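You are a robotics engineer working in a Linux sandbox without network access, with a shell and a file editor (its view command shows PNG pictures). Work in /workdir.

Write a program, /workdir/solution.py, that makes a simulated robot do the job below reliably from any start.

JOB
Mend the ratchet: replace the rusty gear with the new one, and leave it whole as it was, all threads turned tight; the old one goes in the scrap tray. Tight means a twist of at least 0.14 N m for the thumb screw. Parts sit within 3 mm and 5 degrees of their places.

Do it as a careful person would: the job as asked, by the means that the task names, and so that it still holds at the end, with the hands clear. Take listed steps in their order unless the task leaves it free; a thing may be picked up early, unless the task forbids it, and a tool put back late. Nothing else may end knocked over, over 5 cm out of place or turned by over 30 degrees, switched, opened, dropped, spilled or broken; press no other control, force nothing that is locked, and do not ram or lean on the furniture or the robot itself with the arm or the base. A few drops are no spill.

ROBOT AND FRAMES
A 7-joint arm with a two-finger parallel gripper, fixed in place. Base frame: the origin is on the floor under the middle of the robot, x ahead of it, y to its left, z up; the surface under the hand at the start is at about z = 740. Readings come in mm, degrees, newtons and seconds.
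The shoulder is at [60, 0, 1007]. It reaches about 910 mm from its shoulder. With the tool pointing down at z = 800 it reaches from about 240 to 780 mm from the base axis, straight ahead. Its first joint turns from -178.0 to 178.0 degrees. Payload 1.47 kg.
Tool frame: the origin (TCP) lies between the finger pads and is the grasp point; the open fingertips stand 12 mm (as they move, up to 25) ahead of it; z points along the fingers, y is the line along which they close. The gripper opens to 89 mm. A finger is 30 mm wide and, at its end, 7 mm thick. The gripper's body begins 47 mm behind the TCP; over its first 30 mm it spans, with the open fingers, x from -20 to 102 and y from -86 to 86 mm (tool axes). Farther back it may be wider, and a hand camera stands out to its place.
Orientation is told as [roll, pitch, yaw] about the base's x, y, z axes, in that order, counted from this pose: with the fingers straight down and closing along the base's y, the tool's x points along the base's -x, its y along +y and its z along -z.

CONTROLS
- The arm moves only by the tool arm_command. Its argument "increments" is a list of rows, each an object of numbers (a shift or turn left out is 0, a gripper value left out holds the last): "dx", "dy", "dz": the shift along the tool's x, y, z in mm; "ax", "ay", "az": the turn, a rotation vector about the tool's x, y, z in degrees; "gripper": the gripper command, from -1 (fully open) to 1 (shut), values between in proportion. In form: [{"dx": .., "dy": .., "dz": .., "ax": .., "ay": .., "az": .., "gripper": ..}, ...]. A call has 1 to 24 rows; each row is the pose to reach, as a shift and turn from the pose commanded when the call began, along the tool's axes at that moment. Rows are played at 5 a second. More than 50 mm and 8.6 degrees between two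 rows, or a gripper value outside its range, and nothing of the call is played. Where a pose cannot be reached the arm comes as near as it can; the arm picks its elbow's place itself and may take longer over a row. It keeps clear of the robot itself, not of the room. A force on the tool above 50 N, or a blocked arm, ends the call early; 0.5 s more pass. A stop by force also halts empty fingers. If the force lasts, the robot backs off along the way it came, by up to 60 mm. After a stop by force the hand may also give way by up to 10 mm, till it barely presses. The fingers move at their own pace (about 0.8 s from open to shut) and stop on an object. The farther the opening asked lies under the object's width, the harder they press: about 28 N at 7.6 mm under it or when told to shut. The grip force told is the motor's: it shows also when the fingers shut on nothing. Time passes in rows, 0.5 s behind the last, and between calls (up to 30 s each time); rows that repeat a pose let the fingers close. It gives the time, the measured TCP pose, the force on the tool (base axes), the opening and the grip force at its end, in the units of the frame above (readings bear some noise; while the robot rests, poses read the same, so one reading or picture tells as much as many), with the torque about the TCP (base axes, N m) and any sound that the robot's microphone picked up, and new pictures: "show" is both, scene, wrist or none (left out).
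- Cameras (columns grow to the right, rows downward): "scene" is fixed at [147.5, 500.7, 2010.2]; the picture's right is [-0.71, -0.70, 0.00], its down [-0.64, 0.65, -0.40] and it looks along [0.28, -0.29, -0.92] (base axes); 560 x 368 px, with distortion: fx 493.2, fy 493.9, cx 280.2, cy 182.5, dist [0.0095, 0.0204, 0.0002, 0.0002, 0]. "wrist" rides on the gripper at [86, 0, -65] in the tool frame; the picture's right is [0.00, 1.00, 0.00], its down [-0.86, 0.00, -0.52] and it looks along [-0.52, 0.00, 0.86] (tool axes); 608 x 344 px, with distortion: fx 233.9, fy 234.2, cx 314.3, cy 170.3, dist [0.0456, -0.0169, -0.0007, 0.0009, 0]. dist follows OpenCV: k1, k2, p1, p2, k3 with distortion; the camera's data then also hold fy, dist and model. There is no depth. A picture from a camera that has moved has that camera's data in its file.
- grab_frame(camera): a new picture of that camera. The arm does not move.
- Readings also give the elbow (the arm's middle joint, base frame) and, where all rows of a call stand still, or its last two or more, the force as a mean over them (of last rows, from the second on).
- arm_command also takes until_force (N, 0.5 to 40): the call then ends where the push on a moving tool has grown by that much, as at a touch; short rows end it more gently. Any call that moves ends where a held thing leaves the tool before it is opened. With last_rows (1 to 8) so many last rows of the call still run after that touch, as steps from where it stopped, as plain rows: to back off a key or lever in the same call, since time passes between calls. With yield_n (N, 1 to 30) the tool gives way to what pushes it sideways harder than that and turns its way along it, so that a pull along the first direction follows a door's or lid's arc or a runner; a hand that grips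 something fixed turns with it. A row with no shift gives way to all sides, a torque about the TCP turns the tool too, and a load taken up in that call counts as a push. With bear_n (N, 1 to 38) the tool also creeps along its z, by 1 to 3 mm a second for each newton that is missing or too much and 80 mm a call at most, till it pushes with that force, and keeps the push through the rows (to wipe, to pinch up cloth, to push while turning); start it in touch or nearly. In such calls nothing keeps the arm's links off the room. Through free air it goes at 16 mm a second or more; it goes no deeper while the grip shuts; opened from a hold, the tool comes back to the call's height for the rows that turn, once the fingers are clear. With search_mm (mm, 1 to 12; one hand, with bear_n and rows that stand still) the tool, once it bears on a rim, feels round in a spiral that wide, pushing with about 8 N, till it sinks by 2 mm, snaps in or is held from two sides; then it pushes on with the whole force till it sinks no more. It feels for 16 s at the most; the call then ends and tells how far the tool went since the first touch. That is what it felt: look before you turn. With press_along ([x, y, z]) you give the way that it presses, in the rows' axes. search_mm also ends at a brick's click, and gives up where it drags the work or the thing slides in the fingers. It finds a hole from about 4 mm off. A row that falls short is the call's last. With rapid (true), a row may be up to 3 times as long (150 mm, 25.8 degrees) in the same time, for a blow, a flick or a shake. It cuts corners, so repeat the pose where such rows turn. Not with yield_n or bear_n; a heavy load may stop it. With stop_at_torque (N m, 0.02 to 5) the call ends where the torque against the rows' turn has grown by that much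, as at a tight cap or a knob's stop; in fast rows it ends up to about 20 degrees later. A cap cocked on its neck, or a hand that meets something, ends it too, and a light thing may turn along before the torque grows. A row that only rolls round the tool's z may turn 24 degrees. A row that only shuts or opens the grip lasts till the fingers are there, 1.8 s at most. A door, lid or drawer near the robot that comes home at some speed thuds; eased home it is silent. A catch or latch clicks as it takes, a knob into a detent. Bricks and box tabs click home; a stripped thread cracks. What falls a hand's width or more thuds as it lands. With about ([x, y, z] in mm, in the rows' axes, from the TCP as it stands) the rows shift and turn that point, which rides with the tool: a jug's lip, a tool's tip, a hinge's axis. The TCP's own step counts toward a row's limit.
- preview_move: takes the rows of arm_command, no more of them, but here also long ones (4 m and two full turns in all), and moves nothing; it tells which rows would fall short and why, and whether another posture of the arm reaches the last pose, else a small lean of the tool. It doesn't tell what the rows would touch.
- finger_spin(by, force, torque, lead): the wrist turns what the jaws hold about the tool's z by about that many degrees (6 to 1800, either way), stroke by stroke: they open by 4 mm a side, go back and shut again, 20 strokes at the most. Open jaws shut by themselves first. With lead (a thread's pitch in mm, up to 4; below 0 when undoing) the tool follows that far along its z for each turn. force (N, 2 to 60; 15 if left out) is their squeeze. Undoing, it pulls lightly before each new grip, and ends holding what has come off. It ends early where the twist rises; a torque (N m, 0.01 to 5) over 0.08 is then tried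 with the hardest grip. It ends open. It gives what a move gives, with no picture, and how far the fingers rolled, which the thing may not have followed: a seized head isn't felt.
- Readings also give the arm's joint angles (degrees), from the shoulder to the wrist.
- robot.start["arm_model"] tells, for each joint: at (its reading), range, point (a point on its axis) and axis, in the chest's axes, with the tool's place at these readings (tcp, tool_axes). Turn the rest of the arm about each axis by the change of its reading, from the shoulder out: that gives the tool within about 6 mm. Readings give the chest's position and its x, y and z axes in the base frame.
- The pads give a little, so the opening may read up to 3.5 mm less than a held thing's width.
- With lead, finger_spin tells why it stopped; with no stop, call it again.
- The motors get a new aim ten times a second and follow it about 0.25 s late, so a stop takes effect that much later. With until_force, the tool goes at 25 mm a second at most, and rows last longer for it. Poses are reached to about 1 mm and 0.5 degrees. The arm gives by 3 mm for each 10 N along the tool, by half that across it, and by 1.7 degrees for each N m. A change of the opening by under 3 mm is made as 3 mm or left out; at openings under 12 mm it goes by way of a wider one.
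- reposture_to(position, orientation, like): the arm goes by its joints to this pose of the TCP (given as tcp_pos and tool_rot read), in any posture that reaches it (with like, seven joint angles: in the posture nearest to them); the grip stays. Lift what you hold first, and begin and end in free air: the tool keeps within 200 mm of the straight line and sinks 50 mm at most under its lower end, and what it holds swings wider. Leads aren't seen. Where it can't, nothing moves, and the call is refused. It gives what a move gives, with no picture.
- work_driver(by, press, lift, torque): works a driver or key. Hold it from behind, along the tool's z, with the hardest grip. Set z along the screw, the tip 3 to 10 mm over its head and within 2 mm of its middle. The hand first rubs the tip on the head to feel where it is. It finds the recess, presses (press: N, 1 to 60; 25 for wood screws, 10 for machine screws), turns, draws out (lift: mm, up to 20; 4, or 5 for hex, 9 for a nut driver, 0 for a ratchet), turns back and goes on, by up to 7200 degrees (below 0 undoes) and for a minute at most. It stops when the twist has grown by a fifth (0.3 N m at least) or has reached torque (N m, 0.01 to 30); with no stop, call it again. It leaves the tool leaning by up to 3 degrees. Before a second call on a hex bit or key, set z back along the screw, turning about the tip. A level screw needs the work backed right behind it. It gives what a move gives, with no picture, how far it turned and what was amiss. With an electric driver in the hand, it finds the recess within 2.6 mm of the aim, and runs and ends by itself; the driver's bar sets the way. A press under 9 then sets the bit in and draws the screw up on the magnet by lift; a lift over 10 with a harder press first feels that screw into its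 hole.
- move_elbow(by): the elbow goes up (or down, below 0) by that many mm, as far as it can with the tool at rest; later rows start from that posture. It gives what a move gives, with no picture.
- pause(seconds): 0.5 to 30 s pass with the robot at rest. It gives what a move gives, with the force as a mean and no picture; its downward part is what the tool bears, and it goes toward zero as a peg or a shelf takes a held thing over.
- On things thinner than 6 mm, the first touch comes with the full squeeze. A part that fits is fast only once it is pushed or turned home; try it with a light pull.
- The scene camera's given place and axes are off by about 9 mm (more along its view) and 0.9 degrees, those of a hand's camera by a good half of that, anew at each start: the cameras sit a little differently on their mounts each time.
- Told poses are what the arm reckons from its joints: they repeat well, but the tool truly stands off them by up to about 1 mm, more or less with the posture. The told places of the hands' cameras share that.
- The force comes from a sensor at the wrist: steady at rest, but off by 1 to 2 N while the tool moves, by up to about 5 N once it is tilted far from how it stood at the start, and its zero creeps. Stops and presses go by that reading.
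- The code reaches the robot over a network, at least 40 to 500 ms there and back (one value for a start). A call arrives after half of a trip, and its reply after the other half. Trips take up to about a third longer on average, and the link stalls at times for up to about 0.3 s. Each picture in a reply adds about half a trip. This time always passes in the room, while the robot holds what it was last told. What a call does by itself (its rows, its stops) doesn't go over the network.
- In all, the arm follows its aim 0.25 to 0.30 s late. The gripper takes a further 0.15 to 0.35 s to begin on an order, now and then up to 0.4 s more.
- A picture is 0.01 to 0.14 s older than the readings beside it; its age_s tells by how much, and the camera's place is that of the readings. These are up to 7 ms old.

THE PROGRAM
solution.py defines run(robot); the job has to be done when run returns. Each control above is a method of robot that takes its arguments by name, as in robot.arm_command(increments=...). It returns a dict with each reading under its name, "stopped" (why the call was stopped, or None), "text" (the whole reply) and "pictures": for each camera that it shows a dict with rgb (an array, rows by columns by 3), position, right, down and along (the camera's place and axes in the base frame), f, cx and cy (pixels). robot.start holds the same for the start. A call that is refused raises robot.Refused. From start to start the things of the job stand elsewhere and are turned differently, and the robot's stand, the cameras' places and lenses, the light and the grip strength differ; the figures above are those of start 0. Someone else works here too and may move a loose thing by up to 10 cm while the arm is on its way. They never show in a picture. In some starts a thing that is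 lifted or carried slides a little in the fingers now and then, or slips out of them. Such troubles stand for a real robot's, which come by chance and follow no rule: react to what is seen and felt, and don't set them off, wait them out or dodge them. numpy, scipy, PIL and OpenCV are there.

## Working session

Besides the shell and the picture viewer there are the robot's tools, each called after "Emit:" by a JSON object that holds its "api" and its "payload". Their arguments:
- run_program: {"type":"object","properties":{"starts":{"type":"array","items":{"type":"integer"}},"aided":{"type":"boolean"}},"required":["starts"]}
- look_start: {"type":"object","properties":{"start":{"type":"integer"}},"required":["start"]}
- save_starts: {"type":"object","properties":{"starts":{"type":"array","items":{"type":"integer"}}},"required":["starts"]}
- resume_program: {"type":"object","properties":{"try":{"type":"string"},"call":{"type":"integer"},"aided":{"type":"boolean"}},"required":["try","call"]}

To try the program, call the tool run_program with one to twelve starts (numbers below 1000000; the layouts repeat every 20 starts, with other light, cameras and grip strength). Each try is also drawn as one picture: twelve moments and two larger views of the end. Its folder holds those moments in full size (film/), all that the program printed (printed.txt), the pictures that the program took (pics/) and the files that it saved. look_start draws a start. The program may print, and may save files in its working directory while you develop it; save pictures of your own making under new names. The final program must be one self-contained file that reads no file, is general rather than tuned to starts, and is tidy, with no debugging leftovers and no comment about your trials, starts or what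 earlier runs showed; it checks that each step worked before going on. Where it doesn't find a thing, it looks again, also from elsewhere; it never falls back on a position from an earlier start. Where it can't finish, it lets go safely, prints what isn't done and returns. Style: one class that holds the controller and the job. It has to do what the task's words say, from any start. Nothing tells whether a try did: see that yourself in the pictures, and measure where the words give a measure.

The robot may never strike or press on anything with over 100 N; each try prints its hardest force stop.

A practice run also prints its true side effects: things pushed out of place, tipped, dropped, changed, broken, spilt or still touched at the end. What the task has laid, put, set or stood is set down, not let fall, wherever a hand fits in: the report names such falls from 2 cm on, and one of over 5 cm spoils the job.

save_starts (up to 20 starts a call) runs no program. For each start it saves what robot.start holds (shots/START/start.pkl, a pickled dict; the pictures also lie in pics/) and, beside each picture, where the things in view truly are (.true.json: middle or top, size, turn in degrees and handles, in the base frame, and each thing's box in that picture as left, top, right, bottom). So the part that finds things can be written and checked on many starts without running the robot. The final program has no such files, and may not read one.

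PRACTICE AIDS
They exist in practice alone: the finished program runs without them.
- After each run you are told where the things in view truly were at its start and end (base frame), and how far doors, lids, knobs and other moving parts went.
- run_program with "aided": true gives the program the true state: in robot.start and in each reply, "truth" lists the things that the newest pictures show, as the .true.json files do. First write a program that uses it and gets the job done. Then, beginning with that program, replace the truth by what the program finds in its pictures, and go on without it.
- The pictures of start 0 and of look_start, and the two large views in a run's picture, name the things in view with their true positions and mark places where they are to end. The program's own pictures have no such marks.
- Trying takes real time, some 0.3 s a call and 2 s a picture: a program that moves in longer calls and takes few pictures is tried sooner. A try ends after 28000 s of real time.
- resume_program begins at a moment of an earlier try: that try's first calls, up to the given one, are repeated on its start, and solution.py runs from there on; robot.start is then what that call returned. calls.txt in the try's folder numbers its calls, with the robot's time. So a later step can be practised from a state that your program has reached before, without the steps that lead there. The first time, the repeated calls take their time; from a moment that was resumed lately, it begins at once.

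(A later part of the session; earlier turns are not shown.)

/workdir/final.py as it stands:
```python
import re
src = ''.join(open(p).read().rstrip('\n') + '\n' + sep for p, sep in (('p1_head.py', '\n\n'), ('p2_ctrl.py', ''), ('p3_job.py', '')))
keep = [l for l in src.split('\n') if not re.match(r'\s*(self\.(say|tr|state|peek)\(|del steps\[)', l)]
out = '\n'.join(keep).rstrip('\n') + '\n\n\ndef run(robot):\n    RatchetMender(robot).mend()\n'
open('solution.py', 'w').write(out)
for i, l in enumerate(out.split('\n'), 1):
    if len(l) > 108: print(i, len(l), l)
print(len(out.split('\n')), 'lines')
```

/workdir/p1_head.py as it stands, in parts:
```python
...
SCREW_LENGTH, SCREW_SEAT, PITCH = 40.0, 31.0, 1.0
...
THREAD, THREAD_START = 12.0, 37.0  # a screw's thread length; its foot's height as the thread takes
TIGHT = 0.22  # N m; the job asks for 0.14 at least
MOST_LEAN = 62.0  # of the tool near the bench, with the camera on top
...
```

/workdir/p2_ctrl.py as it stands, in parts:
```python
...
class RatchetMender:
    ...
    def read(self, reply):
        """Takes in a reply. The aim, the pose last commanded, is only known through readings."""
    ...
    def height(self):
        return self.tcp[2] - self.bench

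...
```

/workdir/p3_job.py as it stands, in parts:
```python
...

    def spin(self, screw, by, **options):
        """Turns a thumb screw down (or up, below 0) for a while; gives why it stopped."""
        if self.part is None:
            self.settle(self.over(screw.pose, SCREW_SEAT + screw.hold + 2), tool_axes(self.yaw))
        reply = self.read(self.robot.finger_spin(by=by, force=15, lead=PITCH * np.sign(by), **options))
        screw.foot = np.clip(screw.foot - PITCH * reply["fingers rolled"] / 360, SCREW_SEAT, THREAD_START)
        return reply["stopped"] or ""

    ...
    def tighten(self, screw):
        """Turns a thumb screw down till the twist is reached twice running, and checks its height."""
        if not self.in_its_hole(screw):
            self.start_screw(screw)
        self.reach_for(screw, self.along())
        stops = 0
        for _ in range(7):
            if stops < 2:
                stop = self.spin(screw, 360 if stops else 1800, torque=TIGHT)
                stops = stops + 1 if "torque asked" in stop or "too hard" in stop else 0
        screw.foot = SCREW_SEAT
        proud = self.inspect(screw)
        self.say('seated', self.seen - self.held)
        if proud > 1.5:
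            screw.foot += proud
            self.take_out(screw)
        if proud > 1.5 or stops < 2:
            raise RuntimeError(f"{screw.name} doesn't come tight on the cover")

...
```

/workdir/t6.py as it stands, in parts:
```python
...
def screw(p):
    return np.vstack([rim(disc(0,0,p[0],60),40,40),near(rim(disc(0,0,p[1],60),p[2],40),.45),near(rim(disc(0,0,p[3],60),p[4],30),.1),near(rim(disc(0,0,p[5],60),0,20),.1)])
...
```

Emit:
{"api": "run_program", "payload": {"starts": [86,81,76,79], "aided": true}}

```text
start 86: the program ran to its end; ended at 1321 s after 296 calls; force stops 0; side effects: none; picture: runs/039_start86/film.png
truly, at the start (base frame, mm): new gear middle [519.0, 190.0, 767.0], turned 131.0 degrees; cover plate middle [630.0, 33.0, 785.0], turned -90.0 degrees; thumb screw middle [630.0, 82.0, 791.0], turned -90.0 degrees; thumb screw middle [630.0, -12.0, 791.0], turned -90.0 degrees; rusty gear middle [630.0, 40.0, 786.0], turned -90.0 degrees; scrap tray top [680.0, 240.0, 744.0], turned -90.0 degrees; ratchet body middle [630.0, -133.0, 765.0], turned -90.0 degrees
truly, at the end (base frame, mm): new gear middle [519.0, 190.0, 767.0], turned 131.0 degrees; cover plate middle [630.0, 33.0, 785.0], turned -90.0 degrees; thumb screw middle [630.0, 82.0, 791.0], turned -122.0 degrees; thumb screw middle [630.0, -12.0, 791.0], turned -121.0 degrees; rusty gear middle [630.0, 40.0, 786.0], turned -90.0 degrees; scrap tray top [680.0, 240.0, 744.0], turned -90.0 degrees; scrap tray middle [680.0, 240.0, 752.0], turned -90.0 degrees; ratchet body middle [630.0, -133.0, 765.0], turned -90.0 degrees; ratchet leaflet middle [876.0, -54.0, 873.0], turned -91.0 degrees; yellow t-shirt middle [673.0, 480.0, 772.0], its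 own corners (two of the hem, then the upper outer ends) [[594.0, 475.0, 741.0], [666.0, 484.0, 741.0], [722.0, 381.0, 741.0], [618.0, 556.0, 741.0]], the middle of its top edge [756.0, 457.0, 745.0], 20% lying open
first 11 own: 14(0.09) 16(0.13) 17(0.15) 18(0.11) 19(0.12) 20(0.08) spin: 22 23 24 25 26 27 27 28 29 30 30 31
first 16 own: 18(0.12) 19(0.05) 20(0.07) 21(0.02) 22(0.08) 23(-0.01) spin: 24 25 26 27 28 28 29 30 30 31 31 32

start 81: the program ran to its end; ended at 1211 s after 276 calls; force stops 0; side effects: none; picture: runs/039_start81/film.png
truly, at the start (base frame, mm): new gear middle [484.0, 71.0, 767.0], turned 70.0 degrees; cover plate middle [680.0, -67.0, 785.0], turned -90.0 degrees; thumb screw middle [680.0, -18.0, 791.0], turned -90.0 degrees; thumb screw middle [680.0, -112.0, 791.0], turned -90.0 degrees; rusty gear middle [680.0, -60.0, 786.0], turned -90.0 degrees; scrap tray top [730.0, 140.0, 744.0], turned -90.0 degrees
truly, at the end (base frame, mm): new gear middle [484.0, 71.0, 767.0], turned 70.0 degrees; cover plate middle [680.0, -67.0, 785.0], turned -90.0 degrees; thumb screw middle [680.0, -17.0, 791.0], turned -125.0 degrees; thumb screw middle [680.0, -111.0, 791.0], turned -125.0 degrees; rusty gear middle [681.0, -60.0, 786.0], turned -90.0 degrees; scrap tray top [730.0, 140.0, 744.0], turned -90.0 degrees; scrap tray middle [730.0, 140.0, 752.0], turned -90.0 degrees; ratchet body middle [680.0, -233.0, 765.0], turned -90.0 degrees; ratchet leaflet middle [872.0, -170.0, 873.0], turned -91.0 degrees; yellow t-shirt middle [723.0, 380.0, 772.0], its own corners (two of the hem, then the upper outer ends) [[644.0, 375.0, 741.0], [716.0, 384.0, 741.0], [772.0, 281.0, 741.0], [668.0, 456.0, 741.0]],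 the middle of its top edge [806.0, 357.0, 745.0], 20% lying open
first 14 own: 16(0.17) 17(0.07) 19(0.03) 20(0.07) 21(0.07) 22(0.1) spin: 24 25 27 28 29 30 31 32 32 33 33 34
first 16 own: 18(0.13) 19(0.1) 20(0.08) 22(0.06) 23(0.07) 24(0.09) spin: 25 27 28 29 30 31 32 32 33 34 34 34

start 76: the program ran to its end; ended at 1231 s after 284 calls; force stops 0; side effects: none; picture: runs/039_start76/film.png
truly, at the start (base frame, mm): new gear middle [729.0, 158.0, 767.0], turned -12.0 degrees; cover plate middle [630.0, 83.0, 785.0], turned -90.0 degrees; thumb screw middle [630.0, 132.0, 791.0], turned -90.0 degrees; thumb screw middle [630.0, 38.0, 791.0], turned -90.0 degrees; rusty gear middle [630.0, 90.0, 786.0], turned -90.0 degrees; scrap tray top [637.0, 273.0, 744.0], turned -178.0 degrees; ratchet body middle [630.0, -83.0, 765.0], turned -90.0 degrees
truly, at the end (base frame, mm): new gear middle [729.0, 158.0, 767.0], turned -12.0 degrees; cover plate middle [630.0, 82.0, 785.0], turned -90.0 degrees; thumb screw middle [630.0, 132.0, 791.0], turned -129.0 degrees; thumb screw middle [630.0, 38.0, 791.0], turned -130.0 degrees; rusty gear middle [630.0, 90.0, 786.0], turned -90.0 degrees; scrap tray top [637.0, 273.0, 744.0], turned -178.0 degrees; scrap tray middle [637.0, 273.0, 752.0], turned -178.0 degrees; ratchet body middle [630.0, -84.0, 765.0], turned -90.0 degrees; ratchet leaflet middle [882.0, 113.0, 873.0], turned -90.0 degrees; yellow t-shirt middle [673.0, 530.0, 772.0], its own corners (two of the hem, then the upper outer ends) [[594.0, 525.0, 741.0], [666.0, 534.0, 741.0], [722.0, 431.0, 741.0], [618.0, 606.0, 741.0]], the middle of its top edge [756.0, 507.0, 745.0], 20% lying open
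first 19 own: 21(0.13) 22(0.11) 24(0.07) 25(0.11) 26(0.14) 27(0.12) spin: 29 31 33 34 35 36 37 37 38 39 39 40
first 17 own: 20(0.03) 22(0.06) 23(0.06) 25(0.0) 26(0.02) 27(0.05) spin: 29 30 32 33 34 35 36 37 37 38 39 39

start 79: the program ran to its end; ended at 1238 s after 293 calls; force stops 0; side effects: none; picture: runs/039_start79/film.png
truly, at the start (base frame, mm): new gear middle [426.0, -314.0, 767.0], turned 145.0 degrees; cover plate middle [504.0, -458.0, 785.0], turned -135.0 degrees; thumb screw middle [539.0, -423.0, 791.0], turned -135.0 degrees; thumb screw middle [472.0, -489.0, 791.0], turned -135.0 degrees; rusty gear middle [509.0, -453.0, 786.0], turned -135.0 degrees; scrap tray top [640.0, -339.0, 744.0], turned 83.0 degrees; ratchet body middle [386.0, -575.0, 765.0], turned -135.0 degrees
truly, at the end (base frame, mm): new gear middle [426.0, -314.0, 767.0], turned 145.0 degrees; cover plate middle [504.0, -458.0, 785.0], turned -135.0 degrees; thumb screw middle [539.0, -423.0, 791.0], turned -178.0 degrees; thumb screw middle [472.0, -489.0, 791.0], turned -177.0 degrees; rusty gear middle [509.0, -453.0, 786.0], turned -135.0 degrees; scrap tray top [640.0, -339.0, 744.0], turned 83.0 degrees; scrap tray middle [640.0, -339.0, 752.0], turned 83.0 degrees; ratchet body middle [386.0, -575.0, 765.0], turned -135.0 degrees; ratchet leaflet middle [556.0, -733.0, 873.0], turned -138.0 degrees; yellow t-shirt middle [850.0, -173.0, 772.0], its own corners (two of the hem, then the upper outer ends) [[791.0, -120.0, 741.0], [848.0, -165.0, 741.0], [815.0, -277.0, 741.0], [866.0, -79.0, 741.0]], the middle of its top edge [893.0, -247.0, 745.0], 20% lying open
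first 20 own: 22(0.16) 23(0.11) 25(0.13) 26(0.11) 27(0.06) 28(0.15) spin: 31 32 34 35 36 37 38 39 40 41 41 42
first 19 own: 22(0.12) 24(0.09) 26(0.09) 27(0.12) 28(0.09) 29(0.1) spin: 31 33 34 36 37 38 39 40 40 41 42 43
```

```bash
cd /workdir && python3 - <<'E'
def sub(path, old, new, n=1):
    s = open(path).read()
    assert s.count(old) == n, (path, old, s.count(old))
    open(path, 'w').write(s.replace(old, new))
P1,P2,P3='p1_head.py','p2_ctrl.py','p3_job.py'
sub(P3, "    def spin(self, screw, by, **options):", "    def spin(self, screw, by, force=15, **options):")
sub(P3, "finger_spin(by=by, force=15, lead", "finger_spin(by=by, force=force, lead")
sub(P3, '''        """Turns a thumb screw down till the twist is reached twice running, and checks its height."""
''', '''        """Turns a thumb screw down till the twist is reached, and checks its height.

        The wrist can feel the twist early, so strokes with the hardest grip follow. The fingers
        slip in these well before the thread could strip.
        """
''')
sub(P3, '''        stops = 0
        for _ in range(7):
            if stops < 2:
                stop = self.spin(screw, 360 if stops else 1800, torque=TIGHT)
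                stops = stops + 1 if "torque asked" in stop or "too hard" in stop else 0
        screw.foot = SCREW_SEAT
''', '''        stops = (self.spin(screw, 1800, torque=TIGHT) for _ in range(6))
        tight = any("torque asked" in stop or "too hard" in stop for stop in stops)
        for _ in range(3):
            self.spin(screw, 720, force=60, torque=MOST_TWIST)
        screw.foot = SCREW_SEAT
''')
sub(P3, "if proud > 1.5 or stops < 2:", "if proud > 1.5 or not tight:")
sub(P1, "TIGHT = 0.22  # N m; the job asks for 0.14 at least", "TIGHT, MOST_TWIST = 0.22, 0.4  # N m; the job asks for 0.14 at least")
E
python3 final.py && python3 -c "import solution" && sed -n '/def tighten/,/def attempt/p' solution.py
```

```text
1448 lines
    def tighten(self, screw):
        """Turns a thumb screw down till the twist is reached, and checks its height.

        The wrist can feel the twist early, so strokes with the hardest grip follow. The fingers
        slip in these well before the thread could strip.
        """
        if not self.in_its_hole(screw):
            self.start_screw(screw)
        self.reach_for(screw, self.along())
        stops = (self.spin(screw, 1800, torque=TIGHT) for _ in range(6))
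        tight = any("torque asked" in stop or "too hard" in stop for stop in stops)
        for _ in range(3):
            self.spin(screw, 720, force=60, torque=MOST_TWIST)
        screw.foot = SCREW_SEAT
        proud = self.inspect(screw)
        if proud > 1.5:
            screw.foot += proud
            self.take_out(screw)
        if proud > 1.5 or not tight:
            raise RuntimeError(f"{screw.name} doesn't come tight on the cover")

    def attempt(self, step, *parts):
```

Emit:
{"api": "run_program", "payload": {"starts": [124,125,126,127,128,129,130,131,132,133,134,135]}}

```text
start 124: the program ran to its end; ended at 1428 s after 339 calls; force stops 0; side effects: none; picture: runs/040_start124/film.png
truly, at the start (base frame, mm): new gear middle [718.0, 36.0, 767.0], turned -22.0 degrees; cover plate middle [630.0, 83.0, 785.0], turned -90.0 degrees; thumb screw middle [630.0, 132.0, 791.0], turned -90.0 degrees; thumb screw middle [630.0, 38.0, 791.0], turned -90.0 degrees; rusty gear middle [630.0, 90.0, 786.0], turned -90.0 degrees; scrap tray top [680.0, 290.0, 744.0], turned -90.0 degrees
truly, at the end (base frame, mm): new gear middle [631.0, 89.0, 786.0], turned 0.0 degrees; cover plate middle [630.0, 82.0, 785.0], turned -90.0 degrees; thumb screw middle [630.0, 132.0, 791.0], turned 176.0 degrees; thumb screw middle [630.0, 38.0, 791.0], turned 171.0 degrees; rusty gear middle [680.0, 288.0, 771.0], turned -90.0 degrees; scrap tray top [680.0, 290.0, 744.0], turned -90.0 degrees; ratchet body middle [630.0, -84.0, 765.0], turned -90.0 degrees; ratchet leaflet middle [869.0, -31.0, 873.0], turned -90.0 degrees; scrap tray middle [680.0, 290.0, 752.0], turned -90.0 degrees
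The ratchet is mended.

start 125: the program ran to its end; ended at 1809 s after 507 calls; force stops 0; side effects: none; picture: runs/040_start125/film.png
truly, at the start (base frame, mm): new gear middle [616.0, 75.0, 767.0], turned 131.0 degrees; cover plate middle [730.0, -67.0, 785.0], turned -90.0 degrees; thumb screw middle [730.0, -18.0, 791.0], turned -90.0 degrees; thumb screw middle [730.0, -112.0, 791.0], turned -90.0 degrees; rusty gear middle [730.0, -60.0, 786.0], turned -90.0 degrees; scrap tray top [780.0, 140.0, 744.0], turned -90.0 degrees
truly, at the end (base frame, mm): new gear middle [731.0, -60.0, 786.0], turned 90.0 degrees; cover plate middle [731.0, -67.0, 785.0], turned -90.0 degrees; thumb screw middle [731.0, -18.0, 791.0], turned 151.0 degrees; thumb screw middle [730.0, -112.0, 791.0], turned 130.0 degrees; rusty gear middle [763.0, 136.0, 771.0], turned 90.0 degrees; scrap tray top [780.0, 140.0, 744.0], turned -90.0 degrees; ratchet body middle [730.0, -233.0, 765.0], turned -90.0 degrees; ratchet leaflet middle [952.0, -210.0, 873.0], turned -87.0 degrees; scrap tray middle [780.0, 140.0, 752.0], turned -90.0 degrees
Trouble: the cover isn't in the fingers.
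Trouble: the cover isn't in the fingers.
Trouble: the rusty gear isn't in the fingers.
Trouble: the cover isn't in the fingers.
The ratchet is mended.

start 126: the program ran to its end; ended at 1429 s after 350 calls; force stops 0; side effects: none; picture: runs/040_start126/film.png
truly, at the start (base frame, mm): new gear middle [519.0, 190.0, 767.0], turned 131.0 degrees; cover plate middle [630.0, 33.0, 785.0], turned -90.0 degrees; thumb screw middle [630.0, 82.0, 791.0], turned -90.0 degrees; thumb screw middle [630.0, -12.0, 791.0], turned -90.0 degrees; rusty gear middle [630.0, 40.0, 786.0], turned -90.0 degrees; scrap tray top [680.0, 240.0, 744.0], turned -90.0 degrees; ratchet body middle [630.0, -133.0, 765.0], turned -90.0 degrees
truly, at the end (base frame, mm): new gear middle [630.0, 40.0, 786.0], turned 90.0 degrees; cover plate middle [630.0, 33.0, 785.0], turned -90.0 degrees; thumb screw middle [630.0, 82.0, 791.0], turned 173.0 degrees; thumb screw middle [630.0, -12.0, 791.0], turned 175.0 degrees; rusty gear middle [681.0, 239.0, 771.0], turned -90.0 degrees; scrap tray top [680.0, 240.0, 744.0], turned -90.0 degrees; ratchet body middle [630.0, -133.0, 765.0], turned -90.0 degrees; ratchet leaflet middle [876.0, -54.0, 873.0], turned -91.0 degrees; scrap tray middle [680.0, 240.0, 752.0], turned -90.0 degrees
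The ratchet is mended.

start 127: the program ran to its end; ended at 1441 s after 343 calls; force stops 0; side effects: none; picture: runs/040_start127/film.png
truly, at the start (base frame, mm): new gear middle [503.0, 244.0, 767.0], turned -126.0 degrees; cover plate middle [630.0, 83.0, 785.0], turned -90.0 degrees; thumb screw middle [630.0, 132.0, 791.0], turned -90.0 degrees; thumb screw middle [630.0, 38.0, 791.0], turned -90.0 degrees; rusty gear middle [630.0, 90.0, 786.0], turned -90.0 degrees; scrap tray top [680.0, 290.0, 744.0], turned -90.0 degrees; ratchet body middle [630.0, -83.0, 765.0], turned -90.0 degrees
truly, at the end (base frame, mm): new gear middle [630.0, 90.0, 786.0], turned -89.0 degrees; cover plate middle [630.0, 82.0, 785.0], turned -90.0 degrees; thumb screw middle [630.0, 132.0, 791.0], turned -176.0 degrees; thumb screw middle [630.0, 38.0, 791.0], turned -179.0 degrees; rusty gear middle [680.0, 289.0, 771.0], turned -90.0 degrees; scrap tray top [680.0, 290.0, 744.0], turned -90.0 degrees; ratchet body middle [630.0, -84.0, 765.0], turned -90.0 degrees; ratchet leaflet middle [866.0, -51.0, 873.0], turned -88.0 degrees; scrap tray middle [680.0, 290.0, 752.0], turned -90.0 degrees
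The ratchet is mended.

start 128: the program ran to its end; ended at 1628 s after 448 calls; force stops 0; side effects: none; picture: runs/040_start128/film.png
truly, at the start (base frame, mm): new gear middle [617.0, 196.0, 767.0], turned -112.0 degrees; cover plate middle [680.0, 32.0, 785.0], turned -90.0 degrees; thumb screw middle [680.0, 82.0, 791.0], turned -90.0 degrees; thumb screw middle [680.0, -12.0, 791.0], turned -90.0 degrees; rusty gear middle [680.0, 40.0, 786.0], turned -90.0 degrees; scrap tray top [730.0, 240.0, 744.0], turned -90.0 degrees; ratchet body middle [680.0, -133.0, 765.0], turned -90.0 degrees
truly, at the end (base frame, mm): new gear middle [680.0, 40.0, 786.0], turned -90.0 degrees; cover plate middle [680.0, 33.0, 785.0], turned -90.0 degrees; thumb screw middle [679.0, 82.0, 791.0], turned 170.0 degrees; thumb screw middle [679.0, -12.0, 791.0], turned 168.0 degrees; rusty gear middle [728.0, 238.0, 771.0], turned -90.0 degrees; scrap tray top [730.0, 240.0, 744.0], turned -90.0 degrees; ratchet body middle [680.0, -134.0, 765.0], turned -90.0 degrees; ratchet leaflet middle [910.0, 75.0, 873.0], turned -87.0 degrees; scrap tray middle [730.0, 240.0, 752.0], turned -90.0 degrees
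Trouble: the cover isn't as it was seen.
Trouble: the inner thumb screw isn't as it was seen.
Trouble: the inner thumb screw isn't as it was seen.
The ratchet is mended.

start 129: the program ran to its end; ended at 1479 s after 376 calls; force stops 0; side effects: none; picture: runs/040_start129/film.png
truly, at the start (base frame, mm): new gear middle [507.0, 171.0, 767.0], turned 15.0 degrees; cover plate middle [630.0, 82.0, 785.0], turned -90.0 degrees; thumb screw middle [630.0, 132.0, 791.0], turned -90.0 degrees; thumb screw middle [630.0, 38.0, 791.0], turned -90.0 degrees; rusty gear middle [630.0, 90.0, 786.0], turned -90.0 degrees; scrap tray top [626.0, 225.0, 744.0], turned 5.0 degrees; ratchet body middle [630.0, -83.0, 765.0], turned -90.0 degrees
truly, at the end (base frame, mm): new gear middle [629.0, 90.0, 786.0], turned 0.0 degrees; cover plate middle [629.0, 83.0, 785.0], turned -89.0 degrees; thumb screw middle [629.0, 132.0, 791.0], turned -176.0 degrees; thumb screw middle [629.0, 38.0, 791.0], turned 179.0 degrees; rusty gear middle [626.0, 226.0, 771.0], turned -90.0 degrees; scrap tray top [626.0, 225.0, 744.0], turned 5.0 degrees; ratchet body middle [629.0, -84.0, 765.0], turned -90.0 degrees; ratchet leaflet middle [860.0, 29.0, 873.0], turned -94.0 degrees; scrap tray middle [626.0, 225.0, 752.0], turned 5.0 degrees
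Trouble: the cover isn't as it was seen.
The ratchet is mended.

start 130: the program ran to its end; ended at 1390 s after 347 calls; force stops 0; side effects: none; picture: runs/040_start130/film.png
truly, at the start (base frame, mm): new gear middle [467.0, 33.0, 767.0], turned -47.0 degrees; cover plate middle [630.0, -68.0, 785.0], turned -90.0 degrees; thumb screw middle [630.0, -18.0, 791.0], turned -90.0 degrees; thumb screw middle [630.0, -112.0, 791.0], turned -90.0 degrees; rusty gear middle [630.0, -60.0, 786.0], turned -90.0 degrees; scrap tray top [591.0, 90.0, 744.0], turned -6.0 degrees; ratchet body middle [630.0, -233.0, 765.0], turned -90.0 degrees; scrap tray middle [591.0, 90.0, 752.0], turned -6.0 degrees
truly, at the end (base frame, mm): new gear middle [630.0, -61.0, 786.0], turned -90.0 degrees; cover plate middle [630.0, -68.0, 785.0], turned -90.0 degrees; thumb screw middle [630.0, -19.0, 791.0], turned 174.0 degrees; thumb screw middle [630.0, -113.0, 791.0], turned 156.0 degrees; rusty gear middle [592.0, 89.0, 771.0], turned -90.0 degrees; scrap tray top [591.0, 90.0, 744.0], turned -7.0 degrees; ratchet body middle [630.0, -234.0, 765.0], turned -90.0 degrees; ratchet leaflet middle [840.0, -80.0, 873.0], turned -97.0 degrees; scrap tray middle [591.0, 90.0, 752.0], turned -7.0 degrees
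The ratchet is mended.

start 131: the program ran to its end; ended at 1440 s after 324 calls; force stops 0; side effects: none; picture: runs/040_start131/film.png
truly, at the start (base frame, mm): new gear middle [497.0, 44.0, 767.0], turned -33.0 degrees; cover plate middle [630.0, -17.0, 785.0], turned -90.0 degrees; thumb screw middle [630.0, 32.0, 791.0], turned -90.0 degrees; thumb screw middle [630.0, -62.0, 791.0], turned -90.0 degrees; rusty gear middle [630.0, -10.0, 786.0], turned -90.0 degrees; scrap tray top [680.0, 190.0, 744.0], turned -90.0 degrees
truly, at the end (base frame, mm): new gear middle [630.0, -11.0, 786.0], turned 0.0 degrees; cover plate middle [629.0, -18.0, 785.0], turned -90.0 degrees; thumb screw middle [630.0, 32.0, 791.0], turned 168.0 degrees; thumb screw middle [630.0, -62.0, 791.0], turned 160.0 degrees; rusty gear middle [680.0, 189.0, 771.0], turned -90.0 degrees; scrap tray top [680.0, 190.0, 744.0], turned -90.0 degrees; ratchet body middle [630.0, -184.0, 765.0], turned -90.0 degrees; ratchet leaflet middle [854.0, -151.0, 873.0], turned -94.0 degrees; scrap tray middle [680.0, 190.0, 752.0], turned -90.0 degrees
The ratchet is mended.

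start 132: the program ran to its end; ended at 634 s after 411 calls; force stops 0; side effects: none; picture: runs/040_start132/film.png
truly, at the start (base frame, mm): new gear middle [549.0, 211.0, 767.0], turned 146.0 degrees; cover plate middle [630.0, -17.0, 785.0], turned -90.0 degrees; thumb screw middle [630.0, 32.0, 791.0], turned -90.0 degrees; thumb screw middle [630.0, -62.0, 791.0], turned -90.0 degrees; rusty gear middle [630.0, -10.0, 786.0], turned -90.0 degrees; scrap tray top [680.0, 190.0, 744.0], turned -90.0 degrees
truly, at the end (base frame, mm): new gear middle [486.0, 252.0, 768.0], turned 147.0 degrees; cover plate middle [630.0, -17.0, 785.0], turned -90.0 degrees; thumb screw middle [630.0, 32.0, 791.0], turned -90.0 degrees; thumb screw middle [630.0, -62.0, 791.0], turned -90.0 degrees; rusty gear middle [630.0, -10.0, 786.0], turned -90.0 degrees; scrap tray top [680.0, 190.0, 744.0], turned -90.0 degrees; ratchet body middle [630.0, -183.0, 765.0], turned -90.0 degrees; ratchet leaflet middle [855.0, -162.0, 873.0], turned -86.0 degrees; scrap tray middle [680.0, 190.0, 752.0], turned -90.0 degrees
Trouble: the new gear can't be found.
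Trouble: the new gear can't be found.
Trouble: the new gear can't be found.
Trouble: the new gear can't be found.
Trouble: the new gear can't be found.
Trouble: the new gear can't be found.
Trouble: the new gear can't be found.
Trouble: the new gear can't be found.
Trouble: the new gear can't be found.
Trouble: the new gear can't be found.
Not done: finding the tray and the new gear; taking out the outer thumb screw; taking out the inner thumb screw; taking off the cover; putting the rusty gear in the scrap tray; fitting the new gear; putting the cover on; putting in the inner thumb screw; putting in the outer thumb screw; tightening the outer thumb screw; tightening the inner thumb screw.

start 133: the program ran to its end; ended at 1444 s after 357 calls; force stops 0; side effects: none; picture: runs/040_start133/film.png
truly, at the start (base frame, mm): new gear middle [485.0, 332.0, 767.0], turned -117.0 degrees; cover plate middle [630.0, 83.0, 785.0], turned -90.0 degrees; thumb screw middle [630.0, 132.0, 791.0], turned -90.0 degrees; thumb screw middle [630.0, 38.0, 791.0], turned -90.0 degrees; rusty gear middle [630.0, 90.0, 786.0], turned -90.0 degrees; scrap tray top [658.0, 250.0, 744.0], turned 72.0 degrees; ratchet body middle [630.0, -83.0, 765.0], turned -90.0 degrees
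truly, at the end (base frame, mm): new gear middle [629.0, 89.0, 786.0], turned -90.0 degrees; cover plate middle [629.0, 81.0, 785.0], turned -90.0 degrees; thumb screw middle [629.0, 132.0, 791.0], turned -179.0 degrees; thumb screw middle [629.0, 38.0, 791.0], turned 174.0 degrees; rusty gear middle [657.0, 248.0, 771.0], turned -90.0 degrees; scrap tray top [658.0, 250.0, 744.0], turned 72.0 degrees; ratchet body middle [630.0, -84.0, 765.0], turned -90.0 degrees; ratchet leaflet middle [869.0, 0.0, 873.0], turned -86.0 degrees; scrap tray middle [658.0, 250.0, 752.0], turned 72.0 degrees
The ratchet is mended.

start 134: the program ran to its end; ended at 1458 s after 346 calls; force stops 0; side effects: none; picture: runs/040_start134/film.png
truly, at the start (base frame, mm): new gear middle [546.0, -70.0, 767.0], turned -109.0 degrees; cover plate middle [680.0, -117.0, 785.0], turned -90.0 degrees; thumb screw middle [680.0, -68.0, 791.0], turned -90.0 degrees; thumb screw middle [680.0, -162.0, 791.0], turned -90.0 degrees; rusty gear middle [680.0, -110.0, 786.0], turned -90.0 degrees; scrap tray top [730.0, 90.0, 744.0], turned -90.0 degrees
truly, at the end (base frame, mm): new gear middle [680.0, -110.0, 786.0], turned -90.0 degrees; cover plate middle [680.0, -117.0, 785.0], turned -90.0 degrees; thumb screw middle [680.0, -68.0, 791.0], turned 152.0 degrees; thumb screw middle [680.0, -162.0, 791.0], turned 146.0 degrees; rusty gear middle [730.0, 88.0, 771.0], turned -91.0 degrees; scrap tray top [730.0, 90.0, 744.0], turned -90.0 degrees; ratchet body middle [680.0, -283.0, 765.0], turned -90.0 degrees; ratchet leaflet middle [874.0, -242.0, 873.0], turned -93.0 degrees; scrap tray middle [730.0, 90.0, 752.0], turned -90.0 degrees
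The ratchet is mended.

start 135: the program ran to its end; ended at 1495 s after 335 calls; force stops 0; side effects: none; picture: runs/040_start135/film.png
truly, at the start (base frame, mm): new gear middle [527.0, 282.0, 767.0], turned -63.0 degrees; cover plate middle [680.0, 82.0, 785.0], turned -90.0 degrees; thumb screw middle [680.0, 132.0, 791.0], turned -90.0 degrees; thumb screw middle [680.0, 38.0, 791.0], turned -90.0 degrees; rusty gear middle [680.0, 90.0, 786.0], turned -90.0 degrees; scrap tray top [707.0, 253.0, 744.0], turned -116.0 degrees; scrap tray middle [707.0, 253.0, 752.0], turned -116.0 degrees
truly, at the end (base frame, mm): new gear middle [680.0, 90.0, 786.0], turned -90.0 degrees; cover plate middle [680.0, 83.0, 785.0], turned -90.0 degrees; thumb screw middle [680.0, 132.0, 791.0], turned 174.0 degrees; thumb screw middle [680.0, 38.0, 791.0], turned 168.0 degrees; rusty gear middle [707.0, 249.0, 771.0], turned -90.0 degrees; scrap tray top [707.0, 253.0, 744.0], turned -116.0 degrees; ratchet body middle [680.0, -83.0, 765.0], turned -90.0 degrees; ratchet leaflet middle [924.0, 50.0, 873.0], turned -89.0 degrees; scrap tray middle [707.0, 253.0, 752.0], turned -116.0 degrees
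The ratchet is mended.
```

```bash
cd /workdir && ls && wc -l p1_head.py p2_ctrl.py p3_job.py solution.py && ls runs/040_start132 && cat runs/040_start132/printed.txt | head -30
```

```text
b.sh
bak
bak_p1.py
bak_p2.py
bak_p3.py
cam.py
cases.pkl
dev.py
ds.py
e1.py
e2.py
e3.py
e4.py
e5.py
f1.py
f2.py
f3.py
f4.py
f5.py
f6.py
f7.py
f8.py
final.py
final_031.py
fit.py
g1.py
g2.py
g3.py
h1.py
h2.py
h3.py
h4.py
lg.sh
lib.py
log.txt
mont.py
mounts.pkl
mounts2.pkl
old_p1.py
old_p2.py
old_p3.py
p1_head.py
p2_ctrl.py
p3_job.py
pics
probe.py
probe2.py
probe3.py
probe4.py
probe5.py
probe6.py
probe7.py
runs
shots
sm.sh
solution.py
start0
t1.py
t10.py
t11.py
t12.py
t2.py
t3.py
t4.py
t5.py
t6.py
t7.py
t8.py
t9.py
v
x.py
x_drop.py
x_inject.py
x_inject2.py
   564 p1_head.py
   249 p2_ctrl.py
   664 p3_job.py
  1447 solution.py
  2924 total
calls.txt
film
film.png
pics
printed.txt
solution.py
Trouble: the new gear can't be found.
Trouble: the new gear can't be found.
Trouble: the new gear can't be found.
Trouble: the new gear can't be found.
Trouble: the new gear can't be found.
Trouble: the new gear can't be found.
Trouble: the new gear can't be found.
Trouble: the new gear can't be found.
Trouble: the new gear can't be found.
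Trouble: the new gear can't be found.
Not done: finding the tray and the new gear; taking out the outer thumb screw; taking out the inner thumb screw; taking off the cover; putting the rusty gear in the scrap tray; fitting the new gear; putting the cover on; putting in the inner thumb screw; putting in the outer thumb screw; tightening the outer thumb screw; tightening the inner thumb screw.
```

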